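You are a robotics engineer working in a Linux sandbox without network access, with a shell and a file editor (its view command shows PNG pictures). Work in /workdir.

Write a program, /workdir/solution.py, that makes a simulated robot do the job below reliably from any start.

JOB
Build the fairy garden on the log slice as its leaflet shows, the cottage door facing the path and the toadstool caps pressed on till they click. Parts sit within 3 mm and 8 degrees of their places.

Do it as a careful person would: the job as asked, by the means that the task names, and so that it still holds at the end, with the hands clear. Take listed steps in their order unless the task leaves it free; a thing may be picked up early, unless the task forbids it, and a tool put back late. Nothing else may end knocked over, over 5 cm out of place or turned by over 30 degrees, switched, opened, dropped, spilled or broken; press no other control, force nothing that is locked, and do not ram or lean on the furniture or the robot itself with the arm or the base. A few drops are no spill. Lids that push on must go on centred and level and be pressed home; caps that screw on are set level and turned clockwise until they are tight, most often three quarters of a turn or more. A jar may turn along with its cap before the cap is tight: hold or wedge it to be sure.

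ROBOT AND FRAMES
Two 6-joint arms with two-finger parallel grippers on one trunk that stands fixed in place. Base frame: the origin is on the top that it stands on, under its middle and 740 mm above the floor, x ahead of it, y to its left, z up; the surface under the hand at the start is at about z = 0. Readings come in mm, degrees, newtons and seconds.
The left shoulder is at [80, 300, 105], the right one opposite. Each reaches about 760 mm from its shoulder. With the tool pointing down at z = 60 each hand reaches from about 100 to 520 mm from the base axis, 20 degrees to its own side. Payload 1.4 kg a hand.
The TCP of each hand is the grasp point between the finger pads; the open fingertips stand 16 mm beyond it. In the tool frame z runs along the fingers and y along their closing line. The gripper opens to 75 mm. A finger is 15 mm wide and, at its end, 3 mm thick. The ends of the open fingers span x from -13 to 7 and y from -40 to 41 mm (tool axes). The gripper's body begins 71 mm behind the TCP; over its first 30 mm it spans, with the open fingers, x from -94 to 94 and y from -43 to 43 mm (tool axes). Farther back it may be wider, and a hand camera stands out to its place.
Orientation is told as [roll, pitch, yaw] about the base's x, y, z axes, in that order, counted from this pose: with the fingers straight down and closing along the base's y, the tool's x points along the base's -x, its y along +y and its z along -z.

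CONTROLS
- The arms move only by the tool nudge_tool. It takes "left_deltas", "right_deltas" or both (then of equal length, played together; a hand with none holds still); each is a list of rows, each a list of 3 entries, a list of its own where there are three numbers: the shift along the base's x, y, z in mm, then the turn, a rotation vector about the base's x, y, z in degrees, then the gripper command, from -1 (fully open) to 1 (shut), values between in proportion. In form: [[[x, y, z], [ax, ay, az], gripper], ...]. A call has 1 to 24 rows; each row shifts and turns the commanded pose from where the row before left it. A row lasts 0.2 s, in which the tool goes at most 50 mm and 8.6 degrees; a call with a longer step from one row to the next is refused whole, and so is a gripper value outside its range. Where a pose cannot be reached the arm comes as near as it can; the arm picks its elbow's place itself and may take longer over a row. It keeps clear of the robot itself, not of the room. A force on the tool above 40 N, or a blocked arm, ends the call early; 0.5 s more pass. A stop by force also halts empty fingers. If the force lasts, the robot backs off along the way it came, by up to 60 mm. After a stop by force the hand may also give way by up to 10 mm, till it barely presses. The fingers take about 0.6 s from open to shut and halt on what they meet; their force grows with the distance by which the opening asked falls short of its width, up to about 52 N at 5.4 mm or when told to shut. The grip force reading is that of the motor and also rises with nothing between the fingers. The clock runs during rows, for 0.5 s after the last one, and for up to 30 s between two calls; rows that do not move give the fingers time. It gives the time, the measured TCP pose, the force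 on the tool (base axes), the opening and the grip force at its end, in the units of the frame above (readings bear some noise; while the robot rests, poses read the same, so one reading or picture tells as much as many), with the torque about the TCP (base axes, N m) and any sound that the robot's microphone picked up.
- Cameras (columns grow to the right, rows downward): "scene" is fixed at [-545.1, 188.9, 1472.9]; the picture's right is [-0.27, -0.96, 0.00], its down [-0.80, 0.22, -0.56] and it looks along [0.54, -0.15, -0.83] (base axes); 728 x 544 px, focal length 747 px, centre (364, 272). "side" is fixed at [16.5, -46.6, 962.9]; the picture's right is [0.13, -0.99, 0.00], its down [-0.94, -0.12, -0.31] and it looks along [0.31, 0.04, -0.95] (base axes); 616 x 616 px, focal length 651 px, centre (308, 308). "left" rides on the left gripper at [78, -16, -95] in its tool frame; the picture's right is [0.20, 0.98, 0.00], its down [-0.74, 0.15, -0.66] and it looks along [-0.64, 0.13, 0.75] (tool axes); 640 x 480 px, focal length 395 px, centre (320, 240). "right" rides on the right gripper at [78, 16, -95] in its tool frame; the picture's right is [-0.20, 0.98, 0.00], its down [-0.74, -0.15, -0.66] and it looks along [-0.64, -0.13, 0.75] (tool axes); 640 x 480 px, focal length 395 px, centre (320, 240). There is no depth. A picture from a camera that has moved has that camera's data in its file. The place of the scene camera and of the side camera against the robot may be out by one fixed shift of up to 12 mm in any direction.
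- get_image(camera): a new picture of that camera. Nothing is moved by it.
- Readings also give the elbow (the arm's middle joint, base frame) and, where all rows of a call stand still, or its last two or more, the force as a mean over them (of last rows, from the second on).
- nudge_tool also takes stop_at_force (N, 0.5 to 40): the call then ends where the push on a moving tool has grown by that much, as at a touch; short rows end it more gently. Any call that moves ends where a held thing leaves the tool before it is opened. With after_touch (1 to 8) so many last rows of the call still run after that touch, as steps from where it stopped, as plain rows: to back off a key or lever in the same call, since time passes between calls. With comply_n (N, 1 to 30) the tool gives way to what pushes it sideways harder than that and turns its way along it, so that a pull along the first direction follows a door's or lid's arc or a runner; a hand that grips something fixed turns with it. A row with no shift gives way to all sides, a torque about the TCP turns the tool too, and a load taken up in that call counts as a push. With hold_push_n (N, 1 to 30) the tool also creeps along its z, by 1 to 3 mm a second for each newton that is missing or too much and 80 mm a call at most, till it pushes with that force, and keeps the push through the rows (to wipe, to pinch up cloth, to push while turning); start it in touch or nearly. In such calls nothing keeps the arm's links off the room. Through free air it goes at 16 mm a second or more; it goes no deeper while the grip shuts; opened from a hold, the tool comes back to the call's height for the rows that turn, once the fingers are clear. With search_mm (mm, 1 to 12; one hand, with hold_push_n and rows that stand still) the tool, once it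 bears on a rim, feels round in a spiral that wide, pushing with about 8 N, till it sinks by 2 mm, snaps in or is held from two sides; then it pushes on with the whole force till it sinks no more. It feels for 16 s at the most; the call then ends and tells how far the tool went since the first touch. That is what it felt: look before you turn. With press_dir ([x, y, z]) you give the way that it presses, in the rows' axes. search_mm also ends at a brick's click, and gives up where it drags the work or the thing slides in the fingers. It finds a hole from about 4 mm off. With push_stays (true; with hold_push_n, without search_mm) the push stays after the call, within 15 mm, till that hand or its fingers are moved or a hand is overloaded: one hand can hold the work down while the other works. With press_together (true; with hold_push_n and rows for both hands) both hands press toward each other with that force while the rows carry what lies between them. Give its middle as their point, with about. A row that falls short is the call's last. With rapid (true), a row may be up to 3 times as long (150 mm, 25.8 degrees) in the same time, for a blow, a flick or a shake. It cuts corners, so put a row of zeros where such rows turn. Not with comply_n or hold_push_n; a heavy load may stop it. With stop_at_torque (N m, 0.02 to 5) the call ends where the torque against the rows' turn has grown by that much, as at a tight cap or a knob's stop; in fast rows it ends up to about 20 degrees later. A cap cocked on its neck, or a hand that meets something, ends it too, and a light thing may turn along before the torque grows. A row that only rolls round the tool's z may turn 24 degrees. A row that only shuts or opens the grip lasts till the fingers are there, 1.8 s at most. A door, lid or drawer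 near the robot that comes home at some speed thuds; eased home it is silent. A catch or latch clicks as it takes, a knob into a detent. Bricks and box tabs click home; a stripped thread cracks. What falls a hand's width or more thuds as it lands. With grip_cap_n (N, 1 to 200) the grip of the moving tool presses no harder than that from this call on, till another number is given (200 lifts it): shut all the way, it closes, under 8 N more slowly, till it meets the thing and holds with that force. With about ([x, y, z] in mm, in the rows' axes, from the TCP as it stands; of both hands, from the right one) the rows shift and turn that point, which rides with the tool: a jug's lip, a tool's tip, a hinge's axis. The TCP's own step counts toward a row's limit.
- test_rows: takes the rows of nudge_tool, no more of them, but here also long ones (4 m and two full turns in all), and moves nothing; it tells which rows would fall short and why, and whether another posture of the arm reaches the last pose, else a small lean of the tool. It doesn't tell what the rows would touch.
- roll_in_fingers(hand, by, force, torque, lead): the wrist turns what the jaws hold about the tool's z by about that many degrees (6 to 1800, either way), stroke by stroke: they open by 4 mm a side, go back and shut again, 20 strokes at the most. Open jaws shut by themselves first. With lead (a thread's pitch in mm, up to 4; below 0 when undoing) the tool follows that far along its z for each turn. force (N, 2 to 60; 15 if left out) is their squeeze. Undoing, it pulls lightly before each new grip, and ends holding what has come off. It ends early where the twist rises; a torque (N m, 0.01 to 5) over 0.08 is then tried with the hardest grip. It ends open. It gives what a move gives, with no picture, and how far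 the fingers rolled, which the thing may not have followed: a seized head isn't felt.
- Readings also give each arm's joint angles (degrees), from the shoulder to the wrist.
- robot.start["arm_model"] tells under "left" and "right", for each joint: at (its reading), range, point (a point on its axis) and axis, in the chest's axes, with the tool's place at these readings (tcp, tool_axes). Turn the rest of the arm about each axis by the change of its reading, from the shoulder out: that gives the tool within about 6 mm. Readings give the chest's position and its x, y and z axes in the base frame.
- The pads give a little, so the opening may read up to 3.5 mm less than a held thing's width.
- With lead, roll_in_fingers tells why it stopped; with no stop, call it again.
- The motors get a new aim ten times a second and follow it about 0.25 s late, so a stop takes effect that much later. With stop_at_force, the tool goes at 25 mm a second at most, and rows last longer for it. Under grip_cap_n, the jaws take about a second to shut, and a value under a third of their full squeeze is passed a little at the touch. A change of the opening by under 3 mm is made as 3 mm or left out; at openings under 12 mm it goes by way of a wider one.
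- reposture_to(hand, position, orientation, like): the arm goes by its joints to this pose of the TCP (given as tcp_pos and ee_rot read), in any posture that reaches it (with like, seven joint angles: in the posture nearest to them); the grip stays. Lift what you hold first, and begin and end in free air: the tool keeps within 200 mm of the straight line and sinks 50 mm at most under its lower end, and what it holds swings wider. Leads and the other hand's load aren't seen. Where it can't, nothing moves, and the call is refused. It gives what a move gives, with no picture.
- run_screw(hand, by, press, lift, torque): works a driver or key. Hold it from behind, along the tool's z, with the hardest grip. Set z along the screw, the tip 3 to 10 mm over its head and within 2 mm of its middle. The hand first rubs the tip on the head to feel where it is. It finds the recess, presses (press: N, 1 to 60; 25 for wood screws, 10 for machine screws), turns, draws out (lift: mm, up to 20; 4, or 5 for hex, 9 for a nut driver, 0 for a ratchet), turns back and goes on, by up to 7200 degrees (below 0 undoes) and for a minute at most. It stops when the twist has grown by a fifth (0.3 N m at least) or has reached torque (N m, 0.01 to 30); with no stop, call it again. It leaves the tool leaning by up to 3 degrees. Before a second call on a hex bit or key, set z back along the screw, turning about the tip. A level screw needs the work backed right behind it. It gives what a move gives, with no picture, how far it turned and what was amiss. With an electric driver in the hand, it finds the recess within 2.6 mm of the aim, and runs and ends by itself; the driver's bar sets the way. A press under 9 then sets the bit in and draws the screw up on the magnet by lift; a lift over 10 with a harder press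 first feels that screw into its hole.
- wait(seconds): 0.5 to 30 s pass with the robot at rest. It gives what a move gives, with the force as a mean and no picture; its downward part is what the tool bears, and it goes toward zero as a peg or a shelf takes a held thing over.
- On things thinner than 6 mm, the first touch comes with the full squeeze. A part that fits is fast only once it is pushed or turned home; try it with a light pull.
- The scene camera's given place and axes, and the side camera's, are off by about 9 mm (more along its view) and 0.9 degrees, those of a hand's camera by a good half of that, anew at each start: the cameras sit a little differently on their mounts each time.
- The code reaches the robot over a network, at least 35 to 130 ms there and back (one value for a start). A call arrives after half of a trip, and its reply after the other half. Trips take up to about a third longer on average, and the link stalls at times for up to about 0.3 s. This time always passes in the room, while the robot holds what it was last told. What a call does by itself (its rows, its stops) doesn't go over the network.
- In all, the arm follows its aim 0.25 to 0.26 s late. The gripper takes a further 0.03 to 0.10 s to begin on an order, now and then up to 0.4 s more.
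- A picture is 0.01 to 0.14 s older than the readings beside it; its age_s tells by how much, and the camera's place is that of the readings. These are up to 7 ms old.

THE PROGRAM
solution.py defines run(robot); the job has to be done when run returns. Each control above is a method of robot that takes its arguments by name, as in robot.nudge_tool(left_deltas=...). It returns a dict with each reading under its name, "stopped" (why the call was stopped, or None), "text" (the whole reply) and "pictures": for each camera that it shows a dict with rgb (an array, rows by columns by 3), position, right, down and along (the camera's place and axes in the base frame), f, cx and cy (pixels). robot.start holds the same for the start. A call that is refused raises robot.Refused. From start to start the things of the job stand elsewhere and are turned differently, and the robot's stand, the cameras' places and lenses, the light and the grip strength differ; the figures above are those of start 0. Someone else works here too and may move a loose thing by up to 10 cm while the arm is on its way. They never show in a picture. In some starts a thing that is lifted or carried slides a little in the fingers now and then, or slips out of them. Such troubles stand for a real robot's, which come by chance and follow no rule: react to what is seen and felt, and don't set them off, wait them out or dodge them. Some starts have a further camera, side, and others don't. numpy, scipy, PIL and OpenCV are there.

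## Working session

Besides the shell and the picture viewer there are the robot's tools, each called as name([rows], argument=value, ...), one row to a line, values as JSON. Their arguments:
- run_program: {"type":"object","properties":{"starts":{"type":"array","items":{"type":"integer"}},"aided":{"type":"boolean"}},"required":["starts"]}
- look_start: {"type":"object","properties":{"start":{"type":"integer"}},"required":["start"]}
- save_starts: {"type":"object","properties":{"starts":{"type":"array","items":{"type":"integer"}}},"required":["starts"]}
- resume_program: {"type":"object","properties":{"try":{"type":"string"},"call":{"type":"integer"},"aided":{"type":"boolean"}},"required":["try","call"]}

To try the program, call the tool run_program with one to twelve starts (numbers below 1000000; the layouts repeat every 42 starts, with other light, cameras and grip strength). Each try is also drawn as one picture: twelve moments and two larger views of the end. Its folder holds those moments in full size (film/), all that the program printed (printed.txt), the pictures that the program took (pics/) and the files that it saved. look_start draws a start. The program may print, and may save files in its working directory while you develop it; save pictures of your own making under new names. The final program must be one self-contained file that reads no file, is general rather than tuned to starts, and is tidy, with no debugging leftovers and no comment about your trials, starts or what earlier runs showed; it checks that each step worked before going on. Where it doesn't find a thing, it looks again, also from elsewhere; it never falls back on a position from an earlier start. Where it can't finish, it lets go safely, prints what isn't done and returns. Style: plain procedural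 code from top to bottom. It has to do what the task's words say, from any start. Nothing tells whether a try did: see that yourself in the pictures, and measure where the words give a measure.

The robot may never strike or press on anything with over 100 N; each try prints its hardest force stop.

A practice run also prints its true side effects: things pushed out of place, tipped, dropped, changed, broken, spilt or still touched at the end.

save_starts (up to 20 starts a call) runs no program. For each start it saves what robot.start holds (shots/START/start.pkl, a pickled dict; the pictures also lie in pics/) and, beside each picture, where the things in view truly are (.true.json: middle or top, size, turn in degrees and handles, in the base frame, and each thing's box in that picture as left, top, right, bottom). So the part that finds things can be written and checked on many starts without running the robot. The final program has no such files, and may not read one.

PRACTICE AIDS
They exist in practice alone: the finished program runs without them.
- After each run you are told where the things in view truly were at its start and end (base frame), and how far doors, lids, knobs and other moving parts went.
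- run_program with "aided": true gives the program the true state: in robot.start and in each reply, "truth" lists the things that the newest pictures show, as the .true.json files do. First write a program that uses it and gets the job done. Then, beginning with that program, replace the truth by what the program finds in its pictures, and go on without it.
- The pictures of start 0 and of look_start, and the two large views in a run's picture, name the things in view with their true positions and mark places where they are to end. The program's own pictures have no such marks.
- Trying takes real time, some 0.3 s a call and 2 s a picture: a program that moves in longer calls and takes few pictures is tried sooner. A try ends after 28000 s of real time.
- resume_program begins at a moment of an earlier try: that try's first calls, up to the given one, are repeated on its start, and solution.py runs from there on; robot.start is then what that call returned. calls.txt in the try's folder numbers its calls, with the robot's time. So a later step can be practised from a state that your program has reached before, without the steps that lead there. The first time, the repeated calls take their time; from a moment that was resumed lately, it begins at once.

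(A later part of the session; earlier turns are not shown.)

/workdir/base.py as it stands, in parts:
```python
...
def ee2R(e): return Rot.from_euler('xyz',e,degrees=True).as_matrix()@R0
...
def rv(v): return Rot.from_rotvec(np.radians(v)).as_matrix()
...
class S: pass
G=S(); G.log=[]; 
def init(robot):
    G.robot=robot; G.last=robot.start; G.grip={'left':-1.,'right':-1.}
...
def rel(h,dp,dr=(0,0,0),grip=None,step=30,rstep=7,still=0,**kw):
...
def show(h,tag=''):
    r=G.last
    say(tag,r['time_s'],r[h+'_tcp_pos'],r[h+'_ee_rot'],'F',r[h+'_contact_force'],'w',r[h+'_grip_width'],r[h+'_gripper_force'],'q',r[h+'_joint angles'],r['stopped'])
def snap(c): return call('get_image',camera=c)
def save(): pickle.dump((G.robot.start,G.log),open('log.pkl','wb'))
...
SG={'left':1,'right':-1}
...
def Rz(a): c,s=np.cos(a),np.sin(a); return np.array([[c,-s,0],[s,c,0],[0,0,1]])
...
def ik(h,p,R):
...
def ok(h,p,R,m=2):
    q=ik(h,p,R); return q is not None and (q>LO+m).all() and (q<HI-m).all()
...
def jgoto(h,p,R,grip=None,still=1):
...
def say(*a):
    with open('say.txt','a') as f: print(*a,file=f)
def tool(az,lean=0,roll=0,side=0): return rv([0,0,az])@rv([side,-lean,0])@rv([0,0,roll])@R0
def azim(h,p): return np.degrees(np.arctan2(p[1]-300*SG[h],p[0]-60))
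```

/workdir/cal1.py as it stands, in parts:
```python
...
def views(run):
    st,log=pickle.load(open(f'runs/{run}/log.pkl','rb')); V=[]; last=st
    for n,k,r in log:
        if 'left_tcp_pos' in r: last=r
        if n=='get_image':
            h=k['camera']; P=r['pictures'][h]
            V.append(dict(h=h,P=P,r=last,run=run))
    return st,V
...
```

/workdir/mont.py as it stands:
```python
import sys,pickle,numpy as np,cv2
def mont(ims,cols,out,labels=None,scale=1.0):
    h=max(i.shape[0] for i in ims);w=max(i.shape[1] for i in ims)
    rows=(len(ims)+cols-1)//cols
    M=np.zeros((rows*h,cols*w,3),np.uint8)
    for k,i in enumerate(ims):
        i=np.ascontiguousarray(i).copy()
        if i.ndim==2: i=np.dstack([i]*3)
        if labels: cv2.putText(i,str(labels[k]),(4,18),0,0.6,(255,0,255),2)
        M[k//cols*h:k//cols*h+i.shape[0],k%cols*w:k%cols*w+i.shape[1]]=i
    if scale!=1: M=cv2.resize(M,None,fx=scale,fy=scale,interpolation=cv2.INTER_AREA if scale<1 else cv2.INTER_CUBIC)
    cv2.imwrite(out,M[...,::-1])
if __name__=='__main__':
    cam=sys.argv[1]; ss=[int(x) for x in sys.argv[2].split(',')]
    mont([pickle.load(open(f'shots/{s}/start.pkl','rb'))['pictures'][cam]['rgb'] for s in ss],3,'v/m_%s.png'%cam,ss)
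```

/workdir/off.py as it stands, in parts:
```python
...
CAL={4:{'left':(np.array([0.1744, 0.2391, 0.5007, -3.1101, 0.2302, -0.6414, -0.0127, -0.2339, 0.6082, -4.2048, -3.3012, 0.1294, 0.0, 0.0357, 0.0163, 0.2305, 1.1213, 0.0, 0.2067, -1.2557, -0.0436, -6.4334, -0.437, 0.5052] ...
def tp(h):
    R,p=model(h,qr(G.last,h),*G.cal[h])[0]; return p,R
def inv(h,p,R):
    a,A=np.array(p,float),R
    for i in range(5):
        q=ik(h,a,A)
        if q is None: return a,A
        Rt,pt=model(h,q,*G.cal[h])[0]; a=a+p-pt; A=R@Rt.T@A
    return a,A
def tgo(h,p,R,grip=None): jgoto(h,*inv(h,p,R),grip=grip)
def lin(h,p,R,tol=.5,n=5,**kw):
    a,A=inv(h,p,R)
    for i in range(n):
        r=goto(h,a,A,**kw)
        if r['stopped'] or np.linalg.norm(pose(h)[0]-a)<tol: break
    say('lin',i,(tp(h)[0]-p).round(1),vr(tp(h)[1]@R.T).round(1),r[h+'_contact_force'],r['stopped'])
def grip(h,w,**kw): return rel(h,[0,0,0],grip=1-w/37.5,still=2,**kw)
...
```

```bash
cd /workdir && cat cal1.py cal2.py cal3.py e4.py; head -c 3500 survey.txt; ls runs runs/008_start6 runs/008_start6/pics | head -40; cat shots/0/pics/000_side.true.json | head -c 3000
```

```text
import pickle,numpy as np,cv2,itertools
from base import *
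from scipy.optimize import least_squares
H=np.array([[-70,62],[-84,8],[78,53],[58,-5],[-86.5,-49],[-47,-69],[86.5,-49],[47,-69],[-22,-88],[22,-88.]])
def views(run):
    st,log=pickle.load(open(f'runs/{run}/log.pkl','rb')); V=[]; last=st
    for n,k,r in log:
        if 'left_tcp_pos' in r: last=r
        if n=='get_image':
            h=k['camera']; P=r['pictures'][h]
            V.append(dict(h=h,P=P,r=last,run=run))
    return st,V
def camRT(P): 
    R=np.array([P['right'],P['down'],P['along']]).T; U,_,Vt=np.linalg.svd(R); return U@Vt,np.array(P['position'])
def proj(R,t,X,f=395.1):
    L=(X-t)@R; return L[:,:2]/L[:,2:]*f+[319.5,239.5]
def blobs(rgb):
    g=cv2.GaussianBlur(rgb.astype('f'),(0,0),0.8); bg=cv2.medianBlur(rgb,41).astype('f')
    wood=(bg[...,0]>bg[...,1]*1.08)&(bg[...,1]>bg[...,2]*1.15)&(bg[...,0]>90)
    m=(g[...,0]<0.55*bg[...,0])
    n,l,s,c=cv2.connectedComponentsWithStats(m.astype('u1')); o=[]
    for i in range(1,n):
        x,y,w,h,a=s[i]
        if 15<a<600 and a>0.55*w*h and max(w,h)<2.5*min(w,h) and wood[int(c[i][1]),int(c[i][0])] and x>0 and y>0 and x+w<640 and y+h<480:
            col=g[l==i].mean(0)
            if col[0]>col[1]: o.append(c[i])
    return np.array(o)
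if __name__=='__main__':
  ALL=[]
  for run in('006_start4','006_start6'):
    st,V=views(run); T={t['name']:t for t in st['truth']}['log slice']
    Rs=Rz(np.radians(T['yaw'])); ts=np.array(T['centre'][:2]+[30.])
    for v in V:
        R,t=camRT(v['P']); R=Rs.T@R; t=Rs.T@(t-ts); v['nom']=(R,t)
        B=blobs(v['P']['rgb']); X=np.c_[H,np.zeros(10)]
        if len(B)<5: continue
        d=np.c_[(B-[319.5,239.5])/395.1,np.ones(len(B))]@R.T; W=(t+d*(-t[2]/d[:,2:]))[:,:2]
        best=None
        for (i,j) in itertools.combinations(range(len(B)),2):
            for a in np.where(np.linalg.norm(H-W[i],axis=1)<45)[0]:
                for b in np.where(np.linalg.norm(H-W[j],axis=1)<45)[0]:
                    if a==b: continue
                    Wc=W@[1,1j];Hc=H@[1,1j]; s=(Hc[a]-Hc[b])/(Wc[i]-Wc[j])
                    if abs(s-1)>0.25: continue
                    Z=(Wc-Wc[i])*s+Hc[a]; D=np.abs(Z[:,None]-Hc); sc=np.maximum(0,8-D.min(1)).sum()
                    if best is None or sc>best[0]: best=(sc,D)
        D=best[1]; k=D.min(1)<8; idx=D.argmin(1)[k]; B=B[k]
        if len(B)<5: continue
        f=lambda x:(proj(rv(x[:3])@R,t+x[3:],X[idx])-B).ravel()
        r=least_squares(f,np.zeros(6)); v.update(idx=idx,B=B,x=r.x); ALL.append(v)
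  def res(z):
    Hh=z[:20].reshape(10,2); X=np.c_[Hh,np.zeros(10)]; o=[(Hh-H).ravel()*0.05]
    for k,v in enumerate(ALL):
        x=z[20+6*k:26+6*k]; R,t=v['nom']; o.append((proj(rv(x[:3])@R,t+x[3:],X[v['idx']])-v['B']).ravel())
    return np.concatenate(o)
  r=least_squares(res,np.concatenate([H.ravel()]+[v['x'] for v in ALL]),max_nfev=8); print(len(ALL),r.fun.std()); print(r.x[:20].reshape(10,2).round(2).tolist())
  for k,v in enumerate(ALL):
    x=r.x[20+6*k:26+6*k]; v['est']=(rv(x[:3])@v['nom'][0],v['nom'][1]+x[3:])
    if k%5==0: print(v['run'],v['h'],len(v['B']),x.round(1))
  pickle.dump(ALL,open('cal1.pkl','wb'))
import pickle,numpy as np,cv2
from base import *
from cal1 import proj
ALL=pickle.load(open('cal1.pkl','rb'))
S=0.5; g=(np.arange(480)-239.5)*S; X,Y=np.meshgrid(g,g); GR=np.stack([X,Y,0*X],-1).reshape(-1,3)
PL=[(-40,101,20),(43,100,20),(97,6,20),(-37,-15,24)]
base=(np.hypot(X,Y)<110)&~((abs(X)<29)&(abs(Y-53)<26))
for x,y,r in PL: base&=np.hypot(X-x,Y-y)>r
HH=np.array([[-69.93, 62.08], [-84.44, 7.51], [77.76, 53.14], [57.25, -5.4], [-86.18, -47.83], [-46.96, -68.98], [86.86, -48.79], [47.37, -69.51], [-22.1, -87.94], [22.37, -88.29]])
for x,y in HH: base&=np.hypot(X-x,Y-y)>8
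def warp(im,R,t):
    u=proj(R,t,GR).astype('f').reshape(480,480,2)
    return cv2.remap(im,u[...,0],u[...,1],cv2.INTER_LINEAR,borderValue=0)
def feat(rgb,R,t):
    w=warp(rgb.astype('f'),R,t)
    m=base&(w[...,0]>w[...,1]*1.05)&(w[...,0]>0.55*np.percentile(w[...,0][base],85))
    m=cv2.erode(m.astype('u1'),np.ones((5,5))).astype('f')
    L=np.log(w.sum(-1)+5)
    b=lambda s:cv2.GaussianBlur(L*m,(0,0),s)/(cv2.GaussianBlur(m,(0,0),s)+1e-6)
    F=(b(1.0)-b(6))*m
    F/=np.sqrt((F**2).sum()/m.sum())
    return F,m,w
def align(rgb,R,t,T,W,n=4):
    gy,gx=np.gradient(T,S)
    for it in range(n):
        F,m,_=feat(rgb,R,t); k=(m>0)&(W>0)
        P=GR[k.ravel()]; d=P-t
        # motion of the plane point seen by a pixel under camera twist
        e=(F-T)[k]; G3=np.c_[gx[k],gy[k],np.zeros(k.sum())]; G3[:,2]=-(G3[:,0]*d[:,0]+G3[:,1]*d[:,1])/d[:,2]
        J=np.c_[np.cross(d,G3),G3]; w=1/(1+(e/1.0)**2)/(1+(np.linalg.norm(d,axis=1)/200)**4)
        x=np.linalg.solve((J.T*w)@J,(J.T*w)@e)*1.3
        R=rv(np.degrees(x[:3]))@R; t=t+x[3:]
    return R,t,np.corrcoef(F[k],T[k])[0,1]
if __name__=='__main__':
  for it in range(6):
    A=0;W=0;C=0
    for v in ALL:
        R,t=v['est']; F,m,w=feat(v['P']['rgb'],R,t); d=GR-t; wt=(np.abs(d[:,2])/np.linalg.norm(d,axis=1)**3*4e4).reshape(480,480)**2
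        A=A+F*m*wt; W=W+m*wt
        vis=(w.sum(-1)>0)*wt*np.maximum(cv2.morphologyEx((w[...,0]>0.6*np.percentile(w[...,0][base],85)).astype('u1'),cv2.MORPH_CLOSE,np.ones((41,41))),1e-3)
        C=C+np.dstack([w,np.ones((480,480))])*vis[...,None]
    T=A/(W+1e-9); W=cv2.erode((W>0).astype('u1'),np.ones((3,3))); cs=[];mv=[]
    for v in ALL:
        R,t,c=align(v['P']['rgb'],*v['est'],T,W); mv.append(np.linalg.norm(t-v['est'][1])); v['est']=(R,t); v['c']=c; cs.append(c)
    print(it,np.percentile(cs,[0,10,50]).round(2),np.percentile(mv,[50,90,100]).round(2),flush=True)
  pickle.dump((ALL,T,W),open('cal2.pkl','wb'))
  cv2.imwrite('v/a.png',cv2.resize((C[...,:3]/C[...,3:])[::-1,:,::-1],None,fx=2,fy=2))
import pickle,numpy as np,cv2
from base import *
from cal1 import proj
from cal2 import *
from scipy.optimize import least_squares
from scipy.sparse import lil_matrix
ALL,T,W=pickle.load(open('cal2.pkl','rb'))
gy,gx=np.gradient(T,S)
# local patch offsets
cells=[(i,j) for i in range(0,480,60) for j in range(0,480,60)]
obs=[]
for n,v in enumerate(ALL):
    F,m,_=feat(v['P']['rgb'],*v['est']); m=cv2.erode(m*(W>0),np.ones((5,5)))
    for c,(i,j) in enumerate(cells):
        s=np.s_[i:i+60,j:j+60]; k=m[s]>0
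        if k.sum()<1200: continue
        if np.corrcoef(F[s][k],T[s][k])[0,1]<0.9: continue
        A=np.c_[gx[s][k],gy[s][k],T[s][k]]; x=np.linalg.lstsq(A,F[s][k],rcond=None)[0]; d=x[:2]/x[2]
        kk=(W[s]>0); p=np.array([X[s][kk].mean(),Y[s][kk].mean()])
        C=A[:,:2].T@A[:,:2]/k.sum()
        if np.linalg.eigvalsh(C)[0]<0.04: continue
        obs.append((n,c,p,proj(*v['est'],np.array([[*(p-d),0]]))[0]))
print(len(obs))
vi=np.array([o[0] for o in obs]);P=np.array([o[2] for o in obs]);U=np.array([o[3] for o in obs])
R_=np.array([v['est'][0] for v in ALL]);t_=np.array([v['est'][1] for v in ALL])
def fixP(z,P): 
    return np.c_[P[:,0]*(1+z[0])+z[1]*P[:,1],P[:,1]*(1-z[0])+z[1]*P[:,0]]/(1+P@z[2:4]/100)[:,None]
def res(z,free):
    x=z[8:].reshape(-1,6); R=Rot.from_rotvec(np.radians(x[:,:3])).as_matrix()@R_; t=t_+x[:,3:]
    Q=np.c_[fixP(z,P),np.zeros(len(P))]
    L=np.einsum('ni,nij->nj',Q-t[vi],R[vi]); u=L[:,:2]/L[:,2:]; k=z[4:8]*free
    u=u*(1+k[3]*(u**2).sum(1,keepdims=True))
    return (u*(395.1+k[0])+[319.5+k[1],239.5+k[2]]-U).ravel()
for free in (1,0):
    r=least_squares(res,np.zeros(8+6*len(ALL)),args=(free,),max_nfev=10,x_scale='jac'); print(r.fun.std(),r.x[:8].round(4))
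x=r.x[8:].reshape(-1,6)
for n,v in enumerate(ALL): v['est']=(rv(x[n,:3])@R_[n],t_[n]+x[n,3:])
pickle.dump(ALL,open('cal3.pkl','wb'))
def run(robot):
    init(robot); G.cal=CAL[6]
    home={h:(np.array([300,330*SG[h],190.]),ee2R([0,-15,0])) for h in SG}
    for h in SG: jgoto(h,*home[h])
    T=robot.start['truth']
    for h,name,k,z,w,yaws in (('right','cottage roof',0,29,75,(0,180)),('right','fairy cottage',0,55,75,(0,90,180,270)),('right','picket fence',0,48,72,(90,270)),('right','rose arch',0,70,72,(90,270)),
            ('left','chimney pot',0,31,40,None),('left','toadstool stem',2,38,40,None),('left','toadstool cap',0,18,55,None),('left','toy lantern',0,80,40,None)):
        o='left' if h=='right' else 'right'
        t=[t for t in T if t['name']==name][k]; p=np.array(t['centre'][:2]+[z*1.])
        R=best(h,p,[t['yaw']+y for y in yaws] if yaws else [azim(h,p)],10)
        say(name); tgo(h,p+[0,0,max(55,125-z)],R,grip=1-w/37.5); lin(h,p+[0,0,45],R); snap(h); lin(h,p,R,step=10); snap(h)
        grip(h,0); show(h,'gripped'); snap(h); lin(h,p+[0,0,max(55,125-z)],R,n=1,step=10); show(h); snap(h)
        c=np.array([330,-50*SG[o],185.]); 
        a=azim(o,c); d=np.array([np.cos(np.radians(a)),np.sin(np.radians(a)),0])
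        Ro=tool(a,62); tgo(o,c-215*(Ro@np.array([-.45,.1*SG[o],.89]))-Ro@[78,-16*SG[o],-95],Ro); show(o)
        for lean,roll in ((20,0),(20,60*SG[h]),(20,-60*SG[h]),(75,0)):
            tgo(h,c,tool(azim(h,c),lean,roll)); show(h); snap(o)
        snap(h)
        jgoto(o,*home[o]); tgo(h,p+[0,0,max(55,125-z)],R); lin(h,p+[0,0,20],R); lin(h,p+[0,0,.5],R,step=5,n=2); grip(h,w); lin(h,p+[0,0,max(55,125-z)],R,n=1,step=10); jgoto(h,*home[h])
        save()
== 0 ['scene', 'right', 'left', 'side'] L [306.0, 297.4, 127.0] [-0.2, 0.9, 0.0] R [398.0, -297.2, 119.2] [0.2, 1.6, -0.3] sh [60.0, 300.0, -40.9] [60.0, -300.0, -40.9] [0.0, -0.1, 104.9]
    pot[233, 115, 17]/80; roof[607, -352, 19]/-43; cottage[476, -293, 30]/48; leaflet[529, 151, 133]/-49; holder[579, -211, 10]/-39; slice[363, -84, 23]/-56; fence[551, -245, 31]/-39; fence[579, -211, 31]/-39; arch[606, -177, 50]/-39; cap[120, -178, 10]/-88; cap[134, 118, 10]/97; cap[267, 181, 10]/80; stem[-10, -94, 24]/31; stem[165, 210, 24]/-149; stem[200, 42, 24]/-34; lantern[37, 93, 49]/-45
== 1 ['scene', 'right', 'left', 'side'] L [194.2, 526.5, 124.4] [0.7, 0.2, 0.0] R [307.5, -297.8, 180.2] [0.0, -28.6, 0.7] sh [60.0, 300.0, -40.9] [60.0, -300.0, -40.9] [0.1, 0.0, 104.9]
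    pot[488, 224, 17]/34; roof[29, 148, 19]/-51; cottage[-7, -138, 30]/86; leaflet[472, -215, 133]/-136; holder[167, -117, 10]/-147; slice[304, 60, 23]/-140; fence[143, -80, 31]/-147; fence[167, -117, 31]/-147; arch[192, -154, 50]/-147; cap[260, 402, 10]/178; cap[389, 482, 10]/88; cap[557, 177, 10]/31; stem[252, 230, 24]/59; stem[524, 119, 24]/66; stem[524, 323, 24]/-64; lantern[476, 386, 49]/-137
== 2 ['scene', 'right', 'left', 'side'] L [396.4, 296.8, 114.2] [-0.2, 1.5, 0.0] R [187.7, -627.1, 120.5] [-0.5, 0.0, -0.2] sh [60.0, 300.0, -40.9] [60.0, -300.0, -40.9] [0.0, -0.0, 105.1]
    pot[178, -246, 17]/164; roof[547, -495, 19]/-120; cottage[144, -455, 30]/-132; holder[343, -545, 10]/-95; bar[382, 390, 32]/-84; slice[365, -254, 23]/-87; fence[300, -541, 31]/-95; fence[343, -545, 31]/-95; arch[387, -549, 50]/-95; cap[177, 144, 10]/58; cap[319, 83, 10]/88; cap[457, -17, 10]/-114; stem[271, 7, 24]/66; stem[310, -436, 24]/-156; stem[346, -90, 24]/14; lantern[95, 45, 49]/-59
== 3 ['scene', 'right', 'left', 'side'] L [398.0, 297.2, 120.8] [-0.2, 1.1, 0.0] R [176.4, -534.4, 123.9] [-0.7, 0.4, 0.0] sh [60.0, 300.0, -40.9] [60.0, -300.0, -40.9] [0.1, 0.1, 104.9]
    pot[297, -8, 17]/93; roof[100, -620, 19]/9; cottage[132, -374, 30]/-104; bar[382, 390, 32]/-84; slice[304, -253, 23]/-94; fence[305, -534, 31]/-86; fence[349, -531, 31]/-86; arch[393, -528, 50]/-86; nut[292, 370, 7]/-90; cap[247, 202, 10]/87; cap[353, 192, 10]/-133; cap[502, 65, 10]/-152; stem[292, -79, 24]/39; stem[390, -52, 24]/0; stem[427, -21, 24]/82; lantern[118, 55, 49]/-87
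== 4 ['scene', 'right', 'left', 'side'] L [393.9, 297.1, 113.9] [-0.2, 2.0, 0.0] R [397.6, -297.4, 120.3] [0.1, 1.8, -0.2] sh [60.0, 300.0, -40.9] [60.0, -300.0, -40.9] [-0.1, -0.1, 105.0]
    pot[312, 220, 17]/-80; roof[162, -113, 19]/79; cottage[41, -123, 30]/-57; holder[448, -182, 10]/-102; slice[351, 27, 23]/-84; holder[228, 308, 10]/-91; fence[405, -173, 31]/-102; fence[448, -182, 31]/-102; arch[492, -192, 50]/-102; cap[123, -19, 10]/100; cap[345, 266, 10]/83; cap[391, 212, 10]/103; stem[162, 188, 24]/-94; stem[166, 374, 8]/-78T93; stem[241, 489, 24]/66; lantern[230, 392, 49]/-91
== 5 ['scene', 'right', 'left', 'side'] L [398.4, 296.8, 114.5] [-0.2, 1.0, -0.1] R [398.0, -296.8, 120.8] [0.2, 1.5, 0.1] sh [60.0, 300.0, -40.9] [60.0, -300.0, -40.9] [-0.2, 0.1, 105.0]
    pot[305, 271, 17]/-112; roof[219, -319, 19]/66; cottage[458, -337, 30]/-35; holder[355, -187, 10]/-103; slice[292, 32, 23]/-94; holder[244, 289, 10]/-91; fence[312, -178, 31]/-103; fence[355, -187, 31]/-103; arch[398, -197, 50]/-103; cap[138, 441, 10]/-165; cap[260, 512, 10]/-87; cap[483, 379, 10]/20; stem[175, 202, 24]/175; stem[393, 196, 24]/-40; stem[402, 279, 24]/-13; lanternruns:
002_start1
005_start23
006_start4
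006_start6
007_start4
008_start6

runs/008_start6:
calls.txt
film
film.png
log.pkl
pics
printed.txt
say.txt
solution.py

runs/008_start6/pics:
000_left.json
000_left.png
000_right.json
000_right.png
000_scene.json
000_scene.png
000_side.json
000_side.png
007_right.json
007_right.png
010_right.json
010_right.png
013_right.json
013_right.png
015_right.json
015_right.png
019_left.json
019_left.png
022_left.json
022_left.png
025_left.json
{"time_s": 0.0, "things": [{"name": "log slice", "centre": [363.0, -84.0, 23.0], "size": [240.0, 240.0, 45.0], "yaw": -56.0, "tilt": 0, "foot_top_z": [0.0, 45.0], "box": [286, 207, 449, 364]}, {"name": "fairy cottage", "centre": [476.0, -293.0, 30.0], "size": [50.0, 44.0, 60.0], "yaw": 48.0, "tilt": 0, "foot_top_z": [0.0, 60.0], "box": [483, 205, 532, 259]}, {"name": "cottage roof", "centre": [607.0, -352.0, 19.0], "size": [66.0, 54.0, 38.0], "yaw": -43.0, "tilt": 0, "foot_top_z": [0.0, 38.0], "box": [521, 146, 547, 168]}, {"name": "chimney pot", "centre": [233.0, 115.0, 17.0], "size": [17.0, 17.0, 34.0], "yaw": 80.0, "tilt": 0, "foot_top_z": [0.0, 34.0], "box": [216, 339, 229, 353]}, {"name": "toy lantern", "centre": [37.0, 93.0, 49.0], "size": [16.0, 16.0, 80.0], "yaw": -45.0, "tilt": 0, "foot_top_z": [9.0, 89.0], "box": [200, 474, 218, 488]}, {"name": "toadstool stem", "centre": [-10.0, -94.0, 24.0], "size": [17.0, 17.0, 47.0], "yaw": 31.0, "tilt": 0, "foot_top_z": [0.0, 47.0], "box": [335, 533, 347, 546]}, {"name": "toadstool stem", "centre": [200.0, 42.0, 24.0], "size": [17.0, 17.0, 47.0], "yaw": -34.0, "tilt": 0, "foot_top_z": [0.0, 47.0], "box": [262, 368, 274, 383]}, {"name": "toadstool stem", "centre": [165.0, 210.0, 24.0], "size": [17.0, 17.0, 47.0], "yaw": -149.0, "tilt": 0, "foot_top_z": [0.0, 47.0], "box": [143, 374, 158, 389]},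 {"name": "picket fence", "centre": [551.0, -245.0, 31.0], "size": [52.0, 7.0, 44.0], "yaw": -39.0, "tilt": 0, "foot_top_z": [9.0, 53.0], "box": [467, 169, 493, 200]}, {"name": "picket fence", "centre": [579.0, -211.0, 31.0], "size": [52.0, 7.0, 44.0], "yaw": -39.0, "tilt": 0, "foot_top_z": [9.0, 53.0], "box": [447, 151, 476, 182]}, {"name": "rose arch", "centre": [606.0, -177.0, 50.0], "size": [52.0, 10.0, 81.0], "yaw": -39.0, "tilt": 0, "foot_top_z": [9.0, 90.0], "box": [427, 124, 459, 165]}, {"name": "toadstool cap", "centre": [134.0, 118.0, 10.0], "size": [32.0, 32.0, 19.0], "yaw": 97.0, "tilt": 0, "foot_top_z": [0.0, 19.0], "box": [199, 402, 222, 426]}, {"name": "toadstool cap", "centre": [120.0, -178.0, 10.0], "size": [32.0, 32.0, 19.0], "yaw": -88.0, "tilt": 0, "foot_top_z": [0.0, 19.0], "box": [398, 442, 422, 466]}, {"name": "toadstool cap", "centre": [267.0, 181.0, 10.0], "size": [32.0, 32.0, 19.0], "yaw": 80.0, "tilt": 0, "foot_top_z": [0.0, 19.0], "box": [175, 312, 197, 334]}, {"name": "fence holder", "centre": [579.0, -211.0, 10.0], "size": [90.0, 124.0, 20.0], "yaw": -39.0, "tilt": 0, "foot_top_z": [0.0, 20.0], "box": [411, 137, 493, 219]}, {"name": "fairy garden leaflet", "centre": [529.0, 151.0, 133.0], "size": [420.0, 193.0, 265.0], "yaw": -49.0, "tilt": 0, "foot_top_z": [0.0, 265.0], "box": [82, 0, 374, 286]}]}
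```

View /workdir/start0/pics/000_side.png

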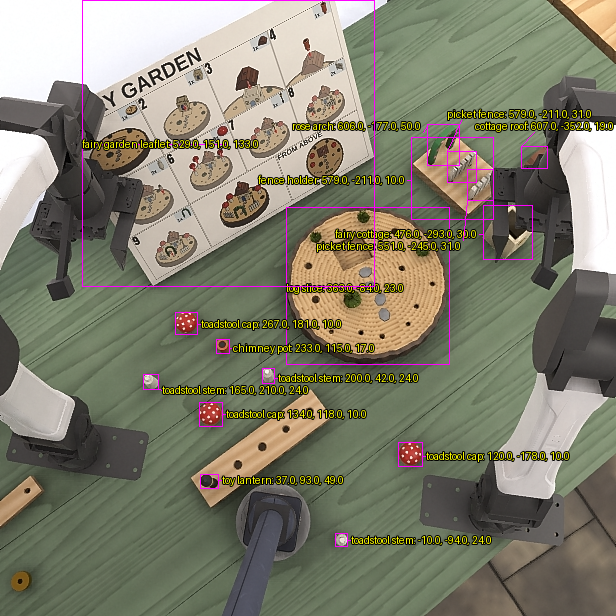

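View /workdir/start0/pics/000_scene.png

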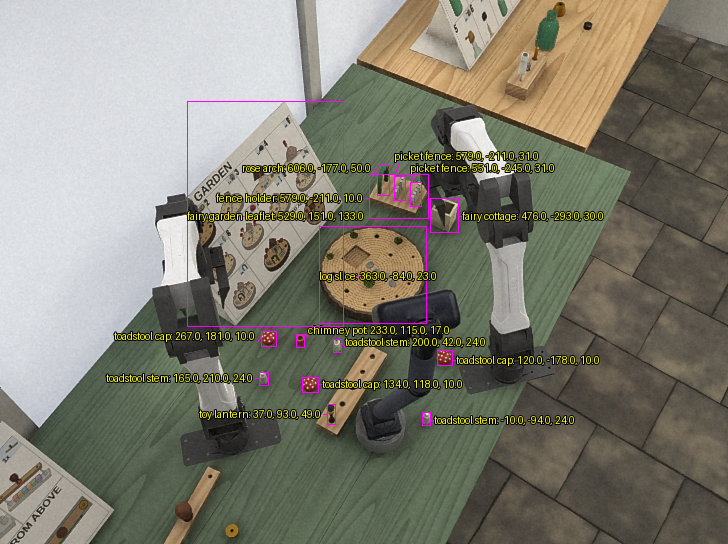

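```bash
cd /workdir && cat > t.py <<'E'
from cal1 import *
from mont import mont
st,V=views('008_start6')
print(len(V))
ims=[];lab=[]
for k in (0,1,2,3):
    for j in (0,2,4,5,7):
        ims.append(V[9*k+j]['P']['rgb']); lab.append(9*k+j)
mont(ims,5,'v/a.png',lab,scale=.6)
ims=[];lab=[]
for k in (4,5,6,7):
    for j in (0,2,4,5,7):
        ims.append(V[9*k+j]['P']['rgb']); lab.append(9*k+j)
mont(ims,5,'v/b.png',lab,scale=.6)
E
python t.py
```

```text
72
```

View /workdir/v/a.png

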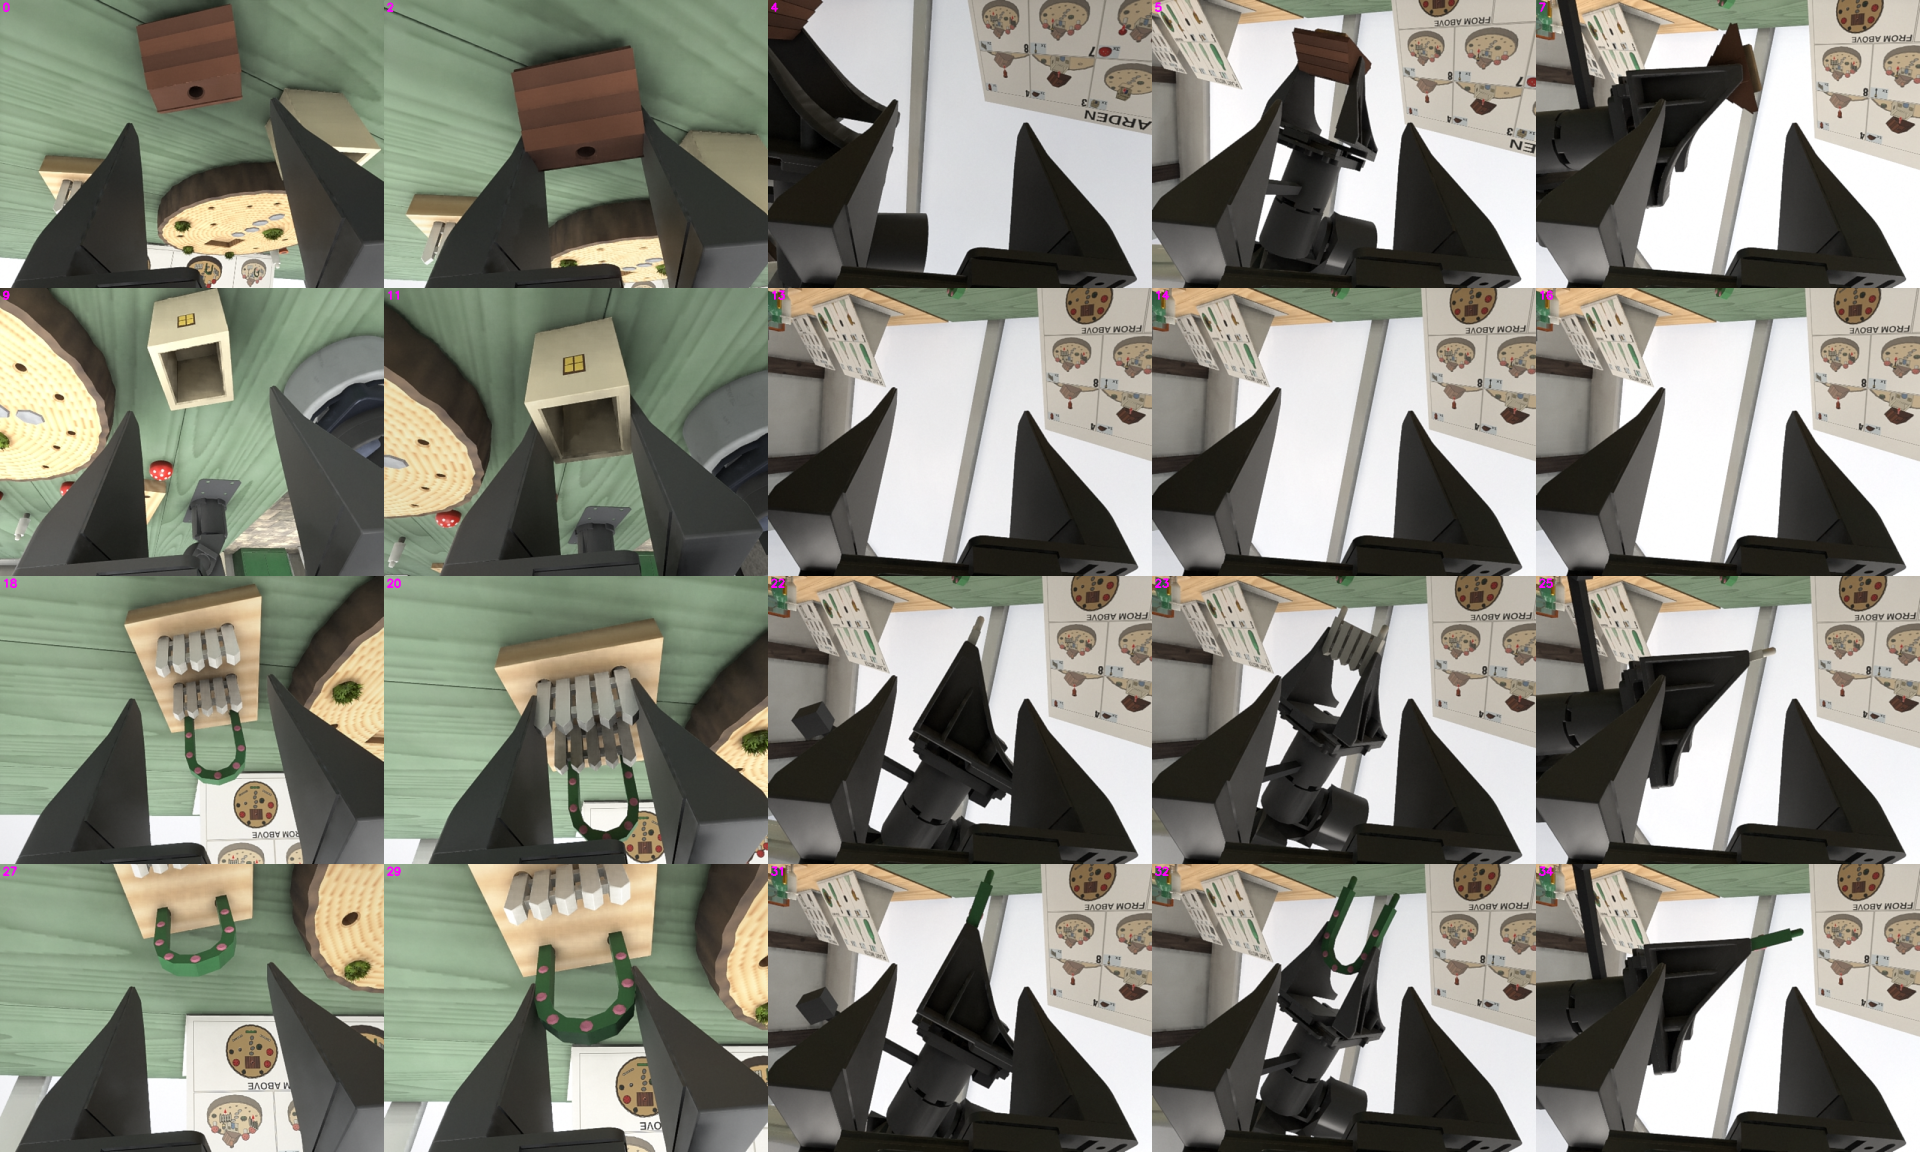

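View /workdir/v/b.png

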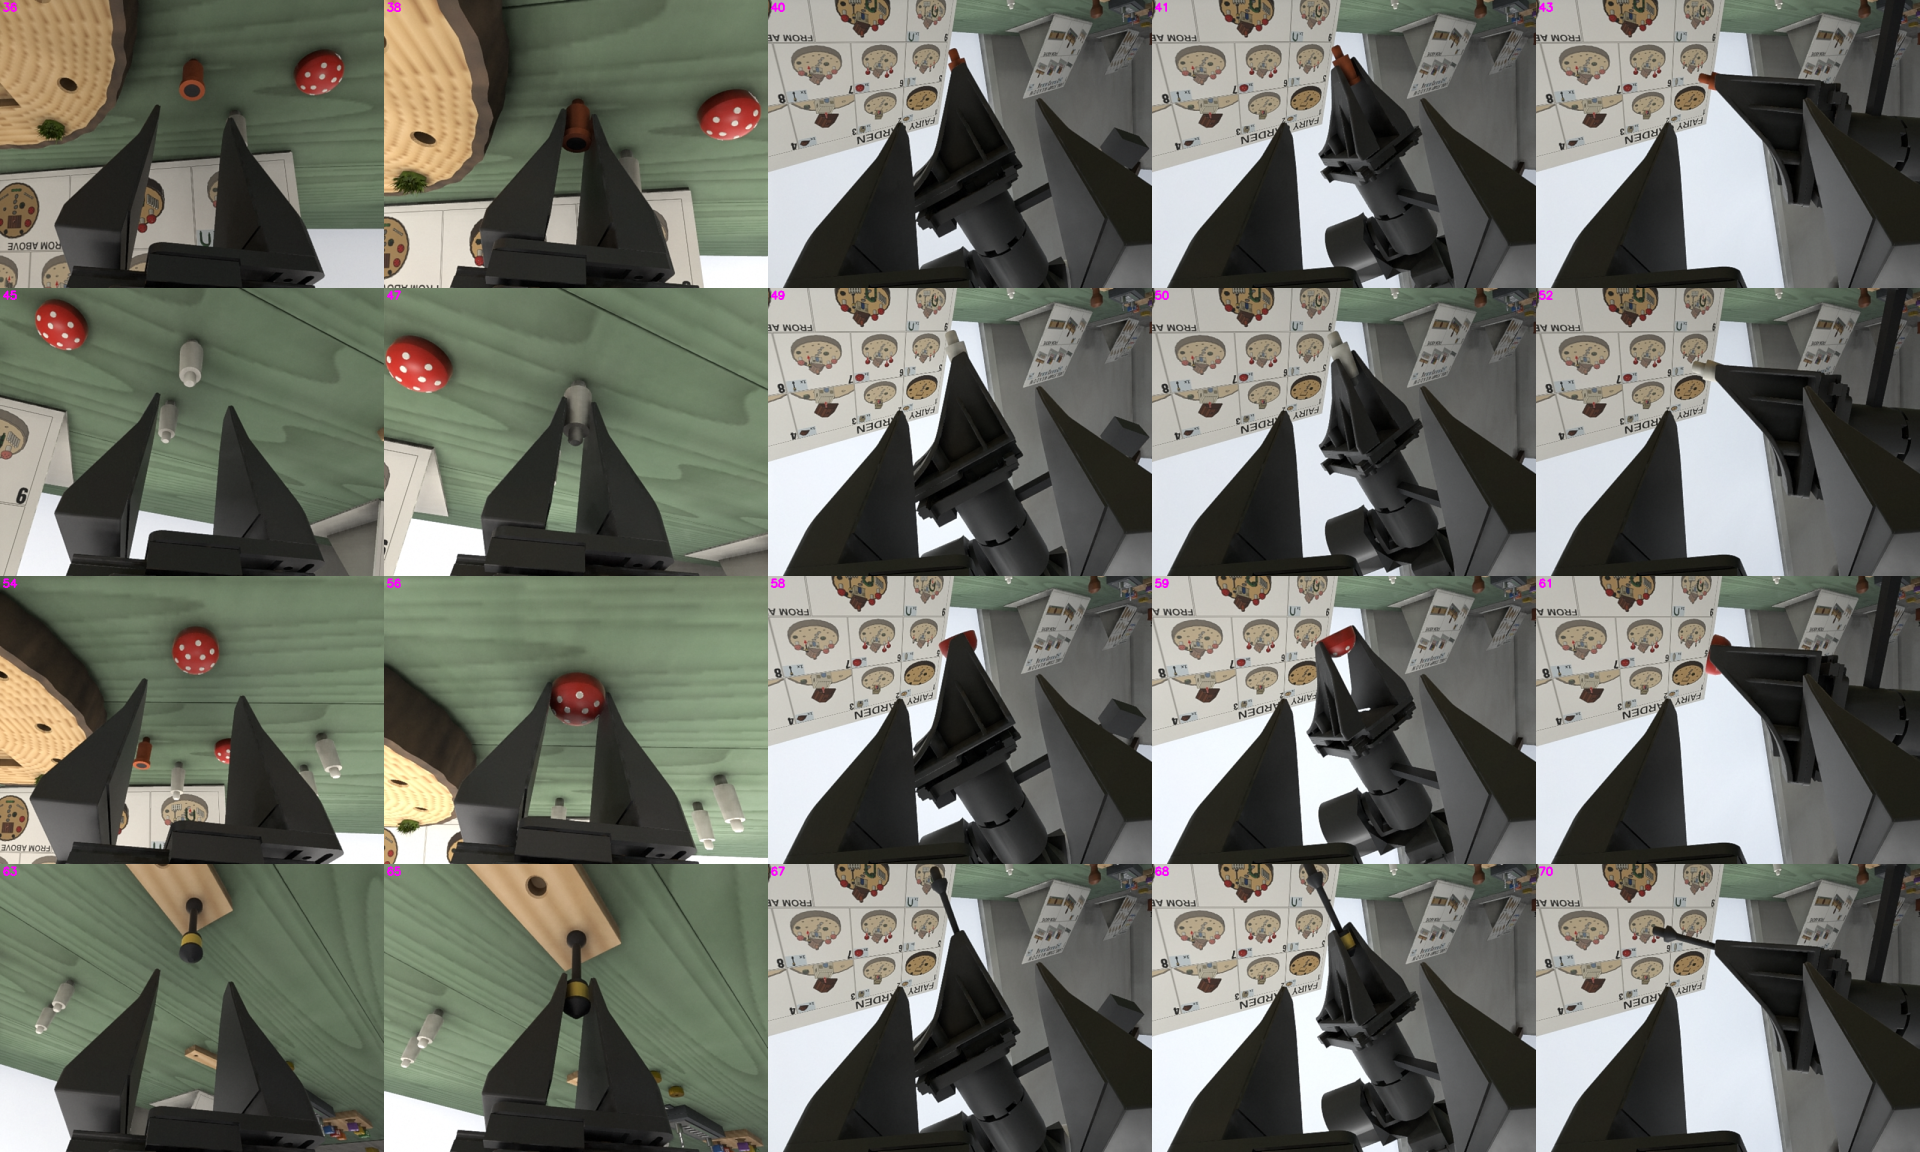

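```bash
cd /workdir && cat > t.py <<'E'
import pickle,json,numpy as np,cv2
from cal1 import camRT
from base import *
from mont import mont
ims=[];lab=[]
for s in range(42):
    st=pickle.load(open(f'shots/{s}/start.pkl','rb'))
    for c,P in st['pictures'].items():
        for th in json.load(open(f'shots/{s}/pics/000_{c}.true.json'))['things']:
            if th['name']=='fairy cottage' and 'box' in th:
                l,t,r,b=th['box']
                if r-l<55 or b-t<55: continue
                d=np.array(P['position'])-th['centre']; a=(np.degrees(np.arctan2(d[1],d[0]))-th['yaw']+180)%360-180
                im=P['rgb'][max(0,t-8):b+8,max(0,l-8):r+8]; k=200/max(im.shape[:2]); ims.append(cv2.resize(im,None,fx=k,fy=k)); lab.append('%d %s %d'%(s,c[0],a))
mont(ims[:24],8,'v/a.png',lab)
E
python t.py; grep -A1 '^== 6 ' survey.txt; python -c "
import pickle; print(pickle.load(open('cal5.pkl','rb'))[6]['slice'],pickle.load(open('cal5.pkl','rb'))[4]['slice'])"; cat runs/008_start6/say.txt | head -20
```

```text
== 6 ['scene', 'right', 'left', 'side'] L [397.1, 296.8, 113.2] [-0.3, 1.2, -0.1] R [397.8, -297.6, 120.3] [0.2, 1.7, 0.1] sh [60.0, 300.0, -40.9] [60.0, -300.0, -40.9] [-0.0, -0.0, 105.1]
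    pot[405, 189, 17]/147; roof[147, -140, 19]/-141; cottage[148, -33, 30]/111; holder[356, -163, 10]/-71; slice[332, 40, 23]/-90; holder[188, 316, 10]/-99; fence[314, -177, 31]/-71; fence[356, -163, 31]/-71; arch[398, -149, 50]/-71; cap[156, 172, 10]/-96; cap[289, 246, 10]/-138; cap[418, 281, 10]/-66; stem[395, 372, 24]/49; stem[460, 222, 24]/151; stem[461, 377, 24]/143; lantern[201, 399, 49]/-99
[-3.94310666e-02 -1.30238298e-02  6.16785354e-05  1.45491556e-01
 -1.23258408e+00] [ 8.70573566e-03 -9.93947711e-03  1.65581400e-05 -1.24328701e-01
 -1.39192112e+00]
cottage roof
lin 1 [-0.3  0.3 -0.1] [-0.   0.1  0.1] [-0.6, -0.1, 0.4] None
lin 1 [-0.  -0.1 -0.3] [ 0.   0.  -0.2] [0.4, 0.3, -0.3] None
gripped 13.9 [144.2, -139.0, 31.0] [1.3, -9.6, 41.1] F [-0.2, 0.2, 0.3] w 53.4 59.0 q [59.8, -16.6, 0.0, 139.5, 47.6, 91.9, 18.4] None
lin 0 [-1.  -0.1 -0.9] [-0.4  0.4  0. ] [-0.6, 0.1, -0.4] None
 16.7 [144.5, -139.6, 126.5] [1.5, -9.0, 41.2] F [-0.6, 0.1, -0.4] w 53.4 58.8 q [59.2, -19.3, 0.0, 119.3, 70.9, 91.3, 17.8] None
 20.1 [270.1, 16.9, 221.4] [5.9, -64.2, -59.2] F [1.2, -0.5, 0.3] w 75.1 0.0 q [54.5, -26.1, 0.0, 124.7, 17.1, 91.7, -2.0] None
 22.7 [276.3, -80.0, 181.2] [3.6, -7.6, 51.6] F [-13.2, -6.3, -3.0] w 53.4 59.6 q [44.1, 12.6, 0.0, 76.8, 83.5, 85.4, -7.5] None
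 25.9 [360.2, -49.7, 180.6] [6.6, -19.1, -16.6] F [-4.2, -7.9, -2.7] w 53.4 58.8 q [39.8, 18.6, 0.0, 69.7, 75.4, 102.0, 53.6] None
 31.3 [363.3, -22.3, 199.1] [-9.3, -15.1, 97.3] F [1.4, -0.7, 0.3] w 53.4 58.8 q [44.7, 26.0, 0.0, 55.1, 82.4, 83.9, -50.4] None
 36.0 [322.3, -45.8, 184.3] [-8.0, -75.2, 53.9] F [0.4, 0.0, 0.8] w 53.4 58.3 q [43.5, -27.8, 0.0, 143.2, -10.8, 87.9, -2.7] None
lin 4 [ 0.1 -0.1 -0.6] [-0.1  0.1 -0. ] [-0.1, 0.2, -0.7] None
lin 1 [ 0.3 -0.3 -0.8] [-0.1  0.1  0.2] [0.3, 1.3, 0.5] None
lin 0 [ 0.7  1.2 -1.7] [ 0.2 -0.1  0.1] [-0.1, 0.4, 0.1] None
fairy cottage
lin 4 [ 0.2 -0.7 -0.3] [-0.1  0.1  0. ] [-0.6, -0.2, -0.4] None
lin 4 [ 0.5  0.4 -0. ] [-0. -0. -0.] [-0.9, 0.2, -0.8] None
gripped 72.1 [146.0, -29.9, 58.3] [0.8, -11.6, 113.1] F [-0.3, -0.5, -0.3] w 43.2 59.3 q [73.2, 3.8, 0.0, 114.9, 52.9, 82.0, -39.4] None
lin 0 [ 0.2 -2.1 -3.6] [-0.5  0.1 -0.2] [-0.2, -0.2, -0.3] None
 74.1 [146.7, -33.0, 124.4] [1.1, -11.2, 113.0] F [-0.2, -0.2, -0.3] w 43.2 59.2 q [73.0, 1.9, 0.0, 101.8, 68.4, 82.0, -39.6] None
```

View /workdir/v/a.png

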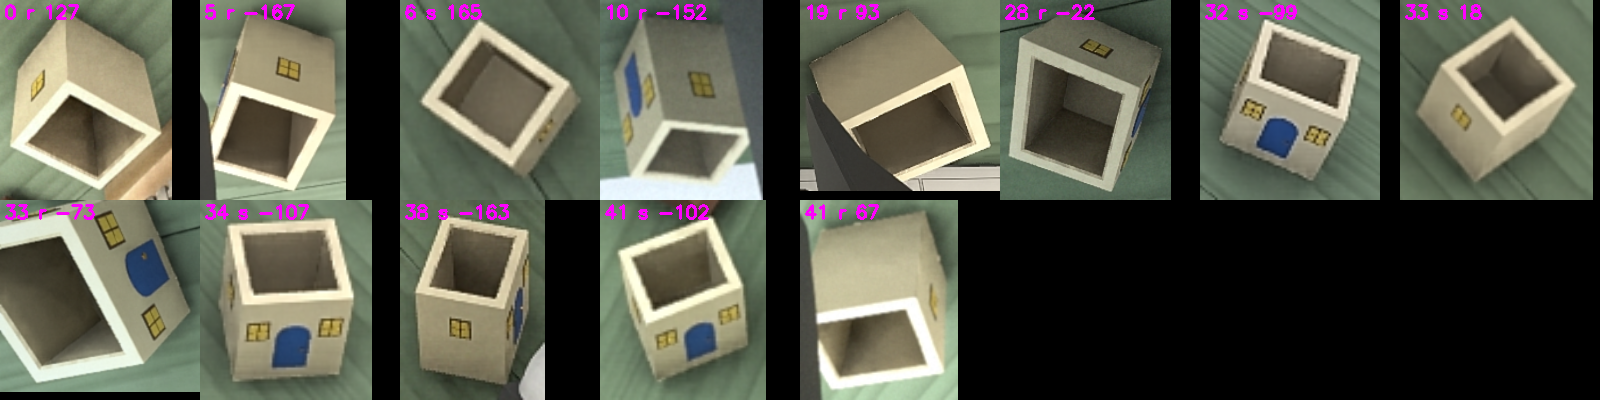

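```bash
cd /workdir && cat > e5.py <<'E'
def tgt(S,xy,z,yaw): 
    Rs=Rz(np.radians(S[2])); return np.array([S[0],S[1],0])+Rs@[xy[0],xy[1],z],Rs@Rz(np.radians(yaw))
def run(robot):
    init(robot); G.cal=CAL[6]
    home={h:(np.array([260,380*SG[h],200.]),ee2R([0,-15,0])) for h in SG}
    for h in SG: jgoto(h,*home[h])
    T=robot.start['truth']; S=(332,40,-89.85)
    ST=[(-69.3,61),(-83.6,7.3),(77.3,52.5)]
    jobs=[('right','fairy cottage',0,55,75,(0,90,180,270),(1.2,52.6),38,(0,),-14,15),
      ('right','cottage roof',0,29,75,(0,180),(1.2,52.6),90,(0,180),-14,15),
      ('left','chimney pot',0,31,40,None,(1.2,52.6),120,None,-15,15)]
    jobs+=[('left','toadstool stem',k,38,36,None,ST[k],38,None,-14,15) for k in range(3)]
    jobs+=[('left','toadstool cap',k,18,55,None,ST[k],75,None,-16,35) for k in range(3)]
    jobs+=[('left','toy lantern',0,80,36,None,(56.9,-5.1),38,None,-15,15),
      ('right','picket fence',0,48,68,(90,270),(66.55,-58.15),38,(27.7,207.7),-15,15),
      ('right','picket fence',1,48,68,(90,270),(-65.9,-57.6),38,(-28.3,151.7),-15,15),
      ('right','rose arch',0,70,68,(90,270),(0,-86.8),38,(0,180),-15,15)]
    for h,name,k,z,w,yaws,xy,zt,yt,dz,fm in jobs:
        t=[t for t in T if t['name']==name][k]; p=np.array(t['centre'][:2]+[z*1.]); foot=t['foot_top_z'][0]
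        opts=[]
        for lean in (10,20,28):
          for y in ([t['yaw']+y for y in yaws] if yaws else [azim(h,p)]):
            R=tool(y,lean)
            for y2 in (yt or [0]):
                P,Q=tgt(S,xy,zt+z-foot,y2)
                R2=Q@Rz(-np.radians(t['yaw']))@R if yaws else tool(azim(h,P),lean)
                L=[inv(h,*x) for x in ((p,R),(p+[0,0,45],R),(P+[0,0,12],R2),(P+[0,0,dz],R2))]
                if all(ok(h,*x) for x in L): opts.append((lean*5+sum(abs(ik(h,*x)[5]) for x in L)/4,R,P,R2,lean))
        if not opts: say('no way',name); continue
        _,R,P,R2,lean=min(opts,key=lambda o:o[0]); say('=====',name,k,lean,P)
        def high(p,R):
            for l in range(0,50,5):
                a=azim(h,p); A=rv(-l*np.array([-np.sin(np.radians(a)),np.cos(np.radians(a)),0]))@R
                if ok(h,*inv(h,np.r_[p[:2],215],A)): return np.r_[p[:2],215],A
        tgo(h,*high(p,R),grip=1-w/37.5); tgo(h,p+[0,0,45],R); lin(h,p+[0,0,45],R); snap(h); lin(h,p,R,step=10)
        grip(h,0); show(h,'gripped'); snap(h); lin(h,p+[0,0,45],R,n=1,step=10)
        tgo(h,*high(p,R)); tgo(h,*high(P,R2)); tgo(h,P+[0,0,12],R2); lin(h,P+[0,0,3],R2,step=10,tol=.35,n=6); snap(h)
        for i in range(30):
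            r=rel(h,[0,0,-1.5]); d=tp(h)[0]-P; say('  ',d.round(1),r[h+'_contact_force'],r[h+'_torque'],r.get('sound'),[l for l in r['text'].split('\n') if 'sound' in l or 'click' in l],r['stopped'])
            if r[h+'_contact_force'][2]>fm or r['stopped']: break
        snap(h); grip(h,min(w,G.last[h+'_grip_width']+14)); show(h,'open'); lin(h,P+[0,0,25],R2,n=1,step=10); r=snap(h)
        say([(t['name'],t['centre'],t['yaw'],t['tilt'],t['foot_top_z']) for t in r['truth'] if t['name'] in(name,'log slice')])
        tgo(h,*high(P,R2))
        if name in('cottage roof','toy lantern','rose arch'): jgoto(h,*home[h])
    for h in SG:
        for dx,dy in ((0,0),(40,-90),(40,90),(-40,0)):
            p=np.array([270+dx,40+dy+60*SG[h],240.]); A=tool(azim(h,p),35)
            if ok(h,*inv(h,p,A)): tgo(h,p,A); snap(h)
        jgoto(h,*home[h])
    snap('side');snap('scene'); save()
E
cat base.py off.py e5.py > solution.py
```

```text
(no output)
```

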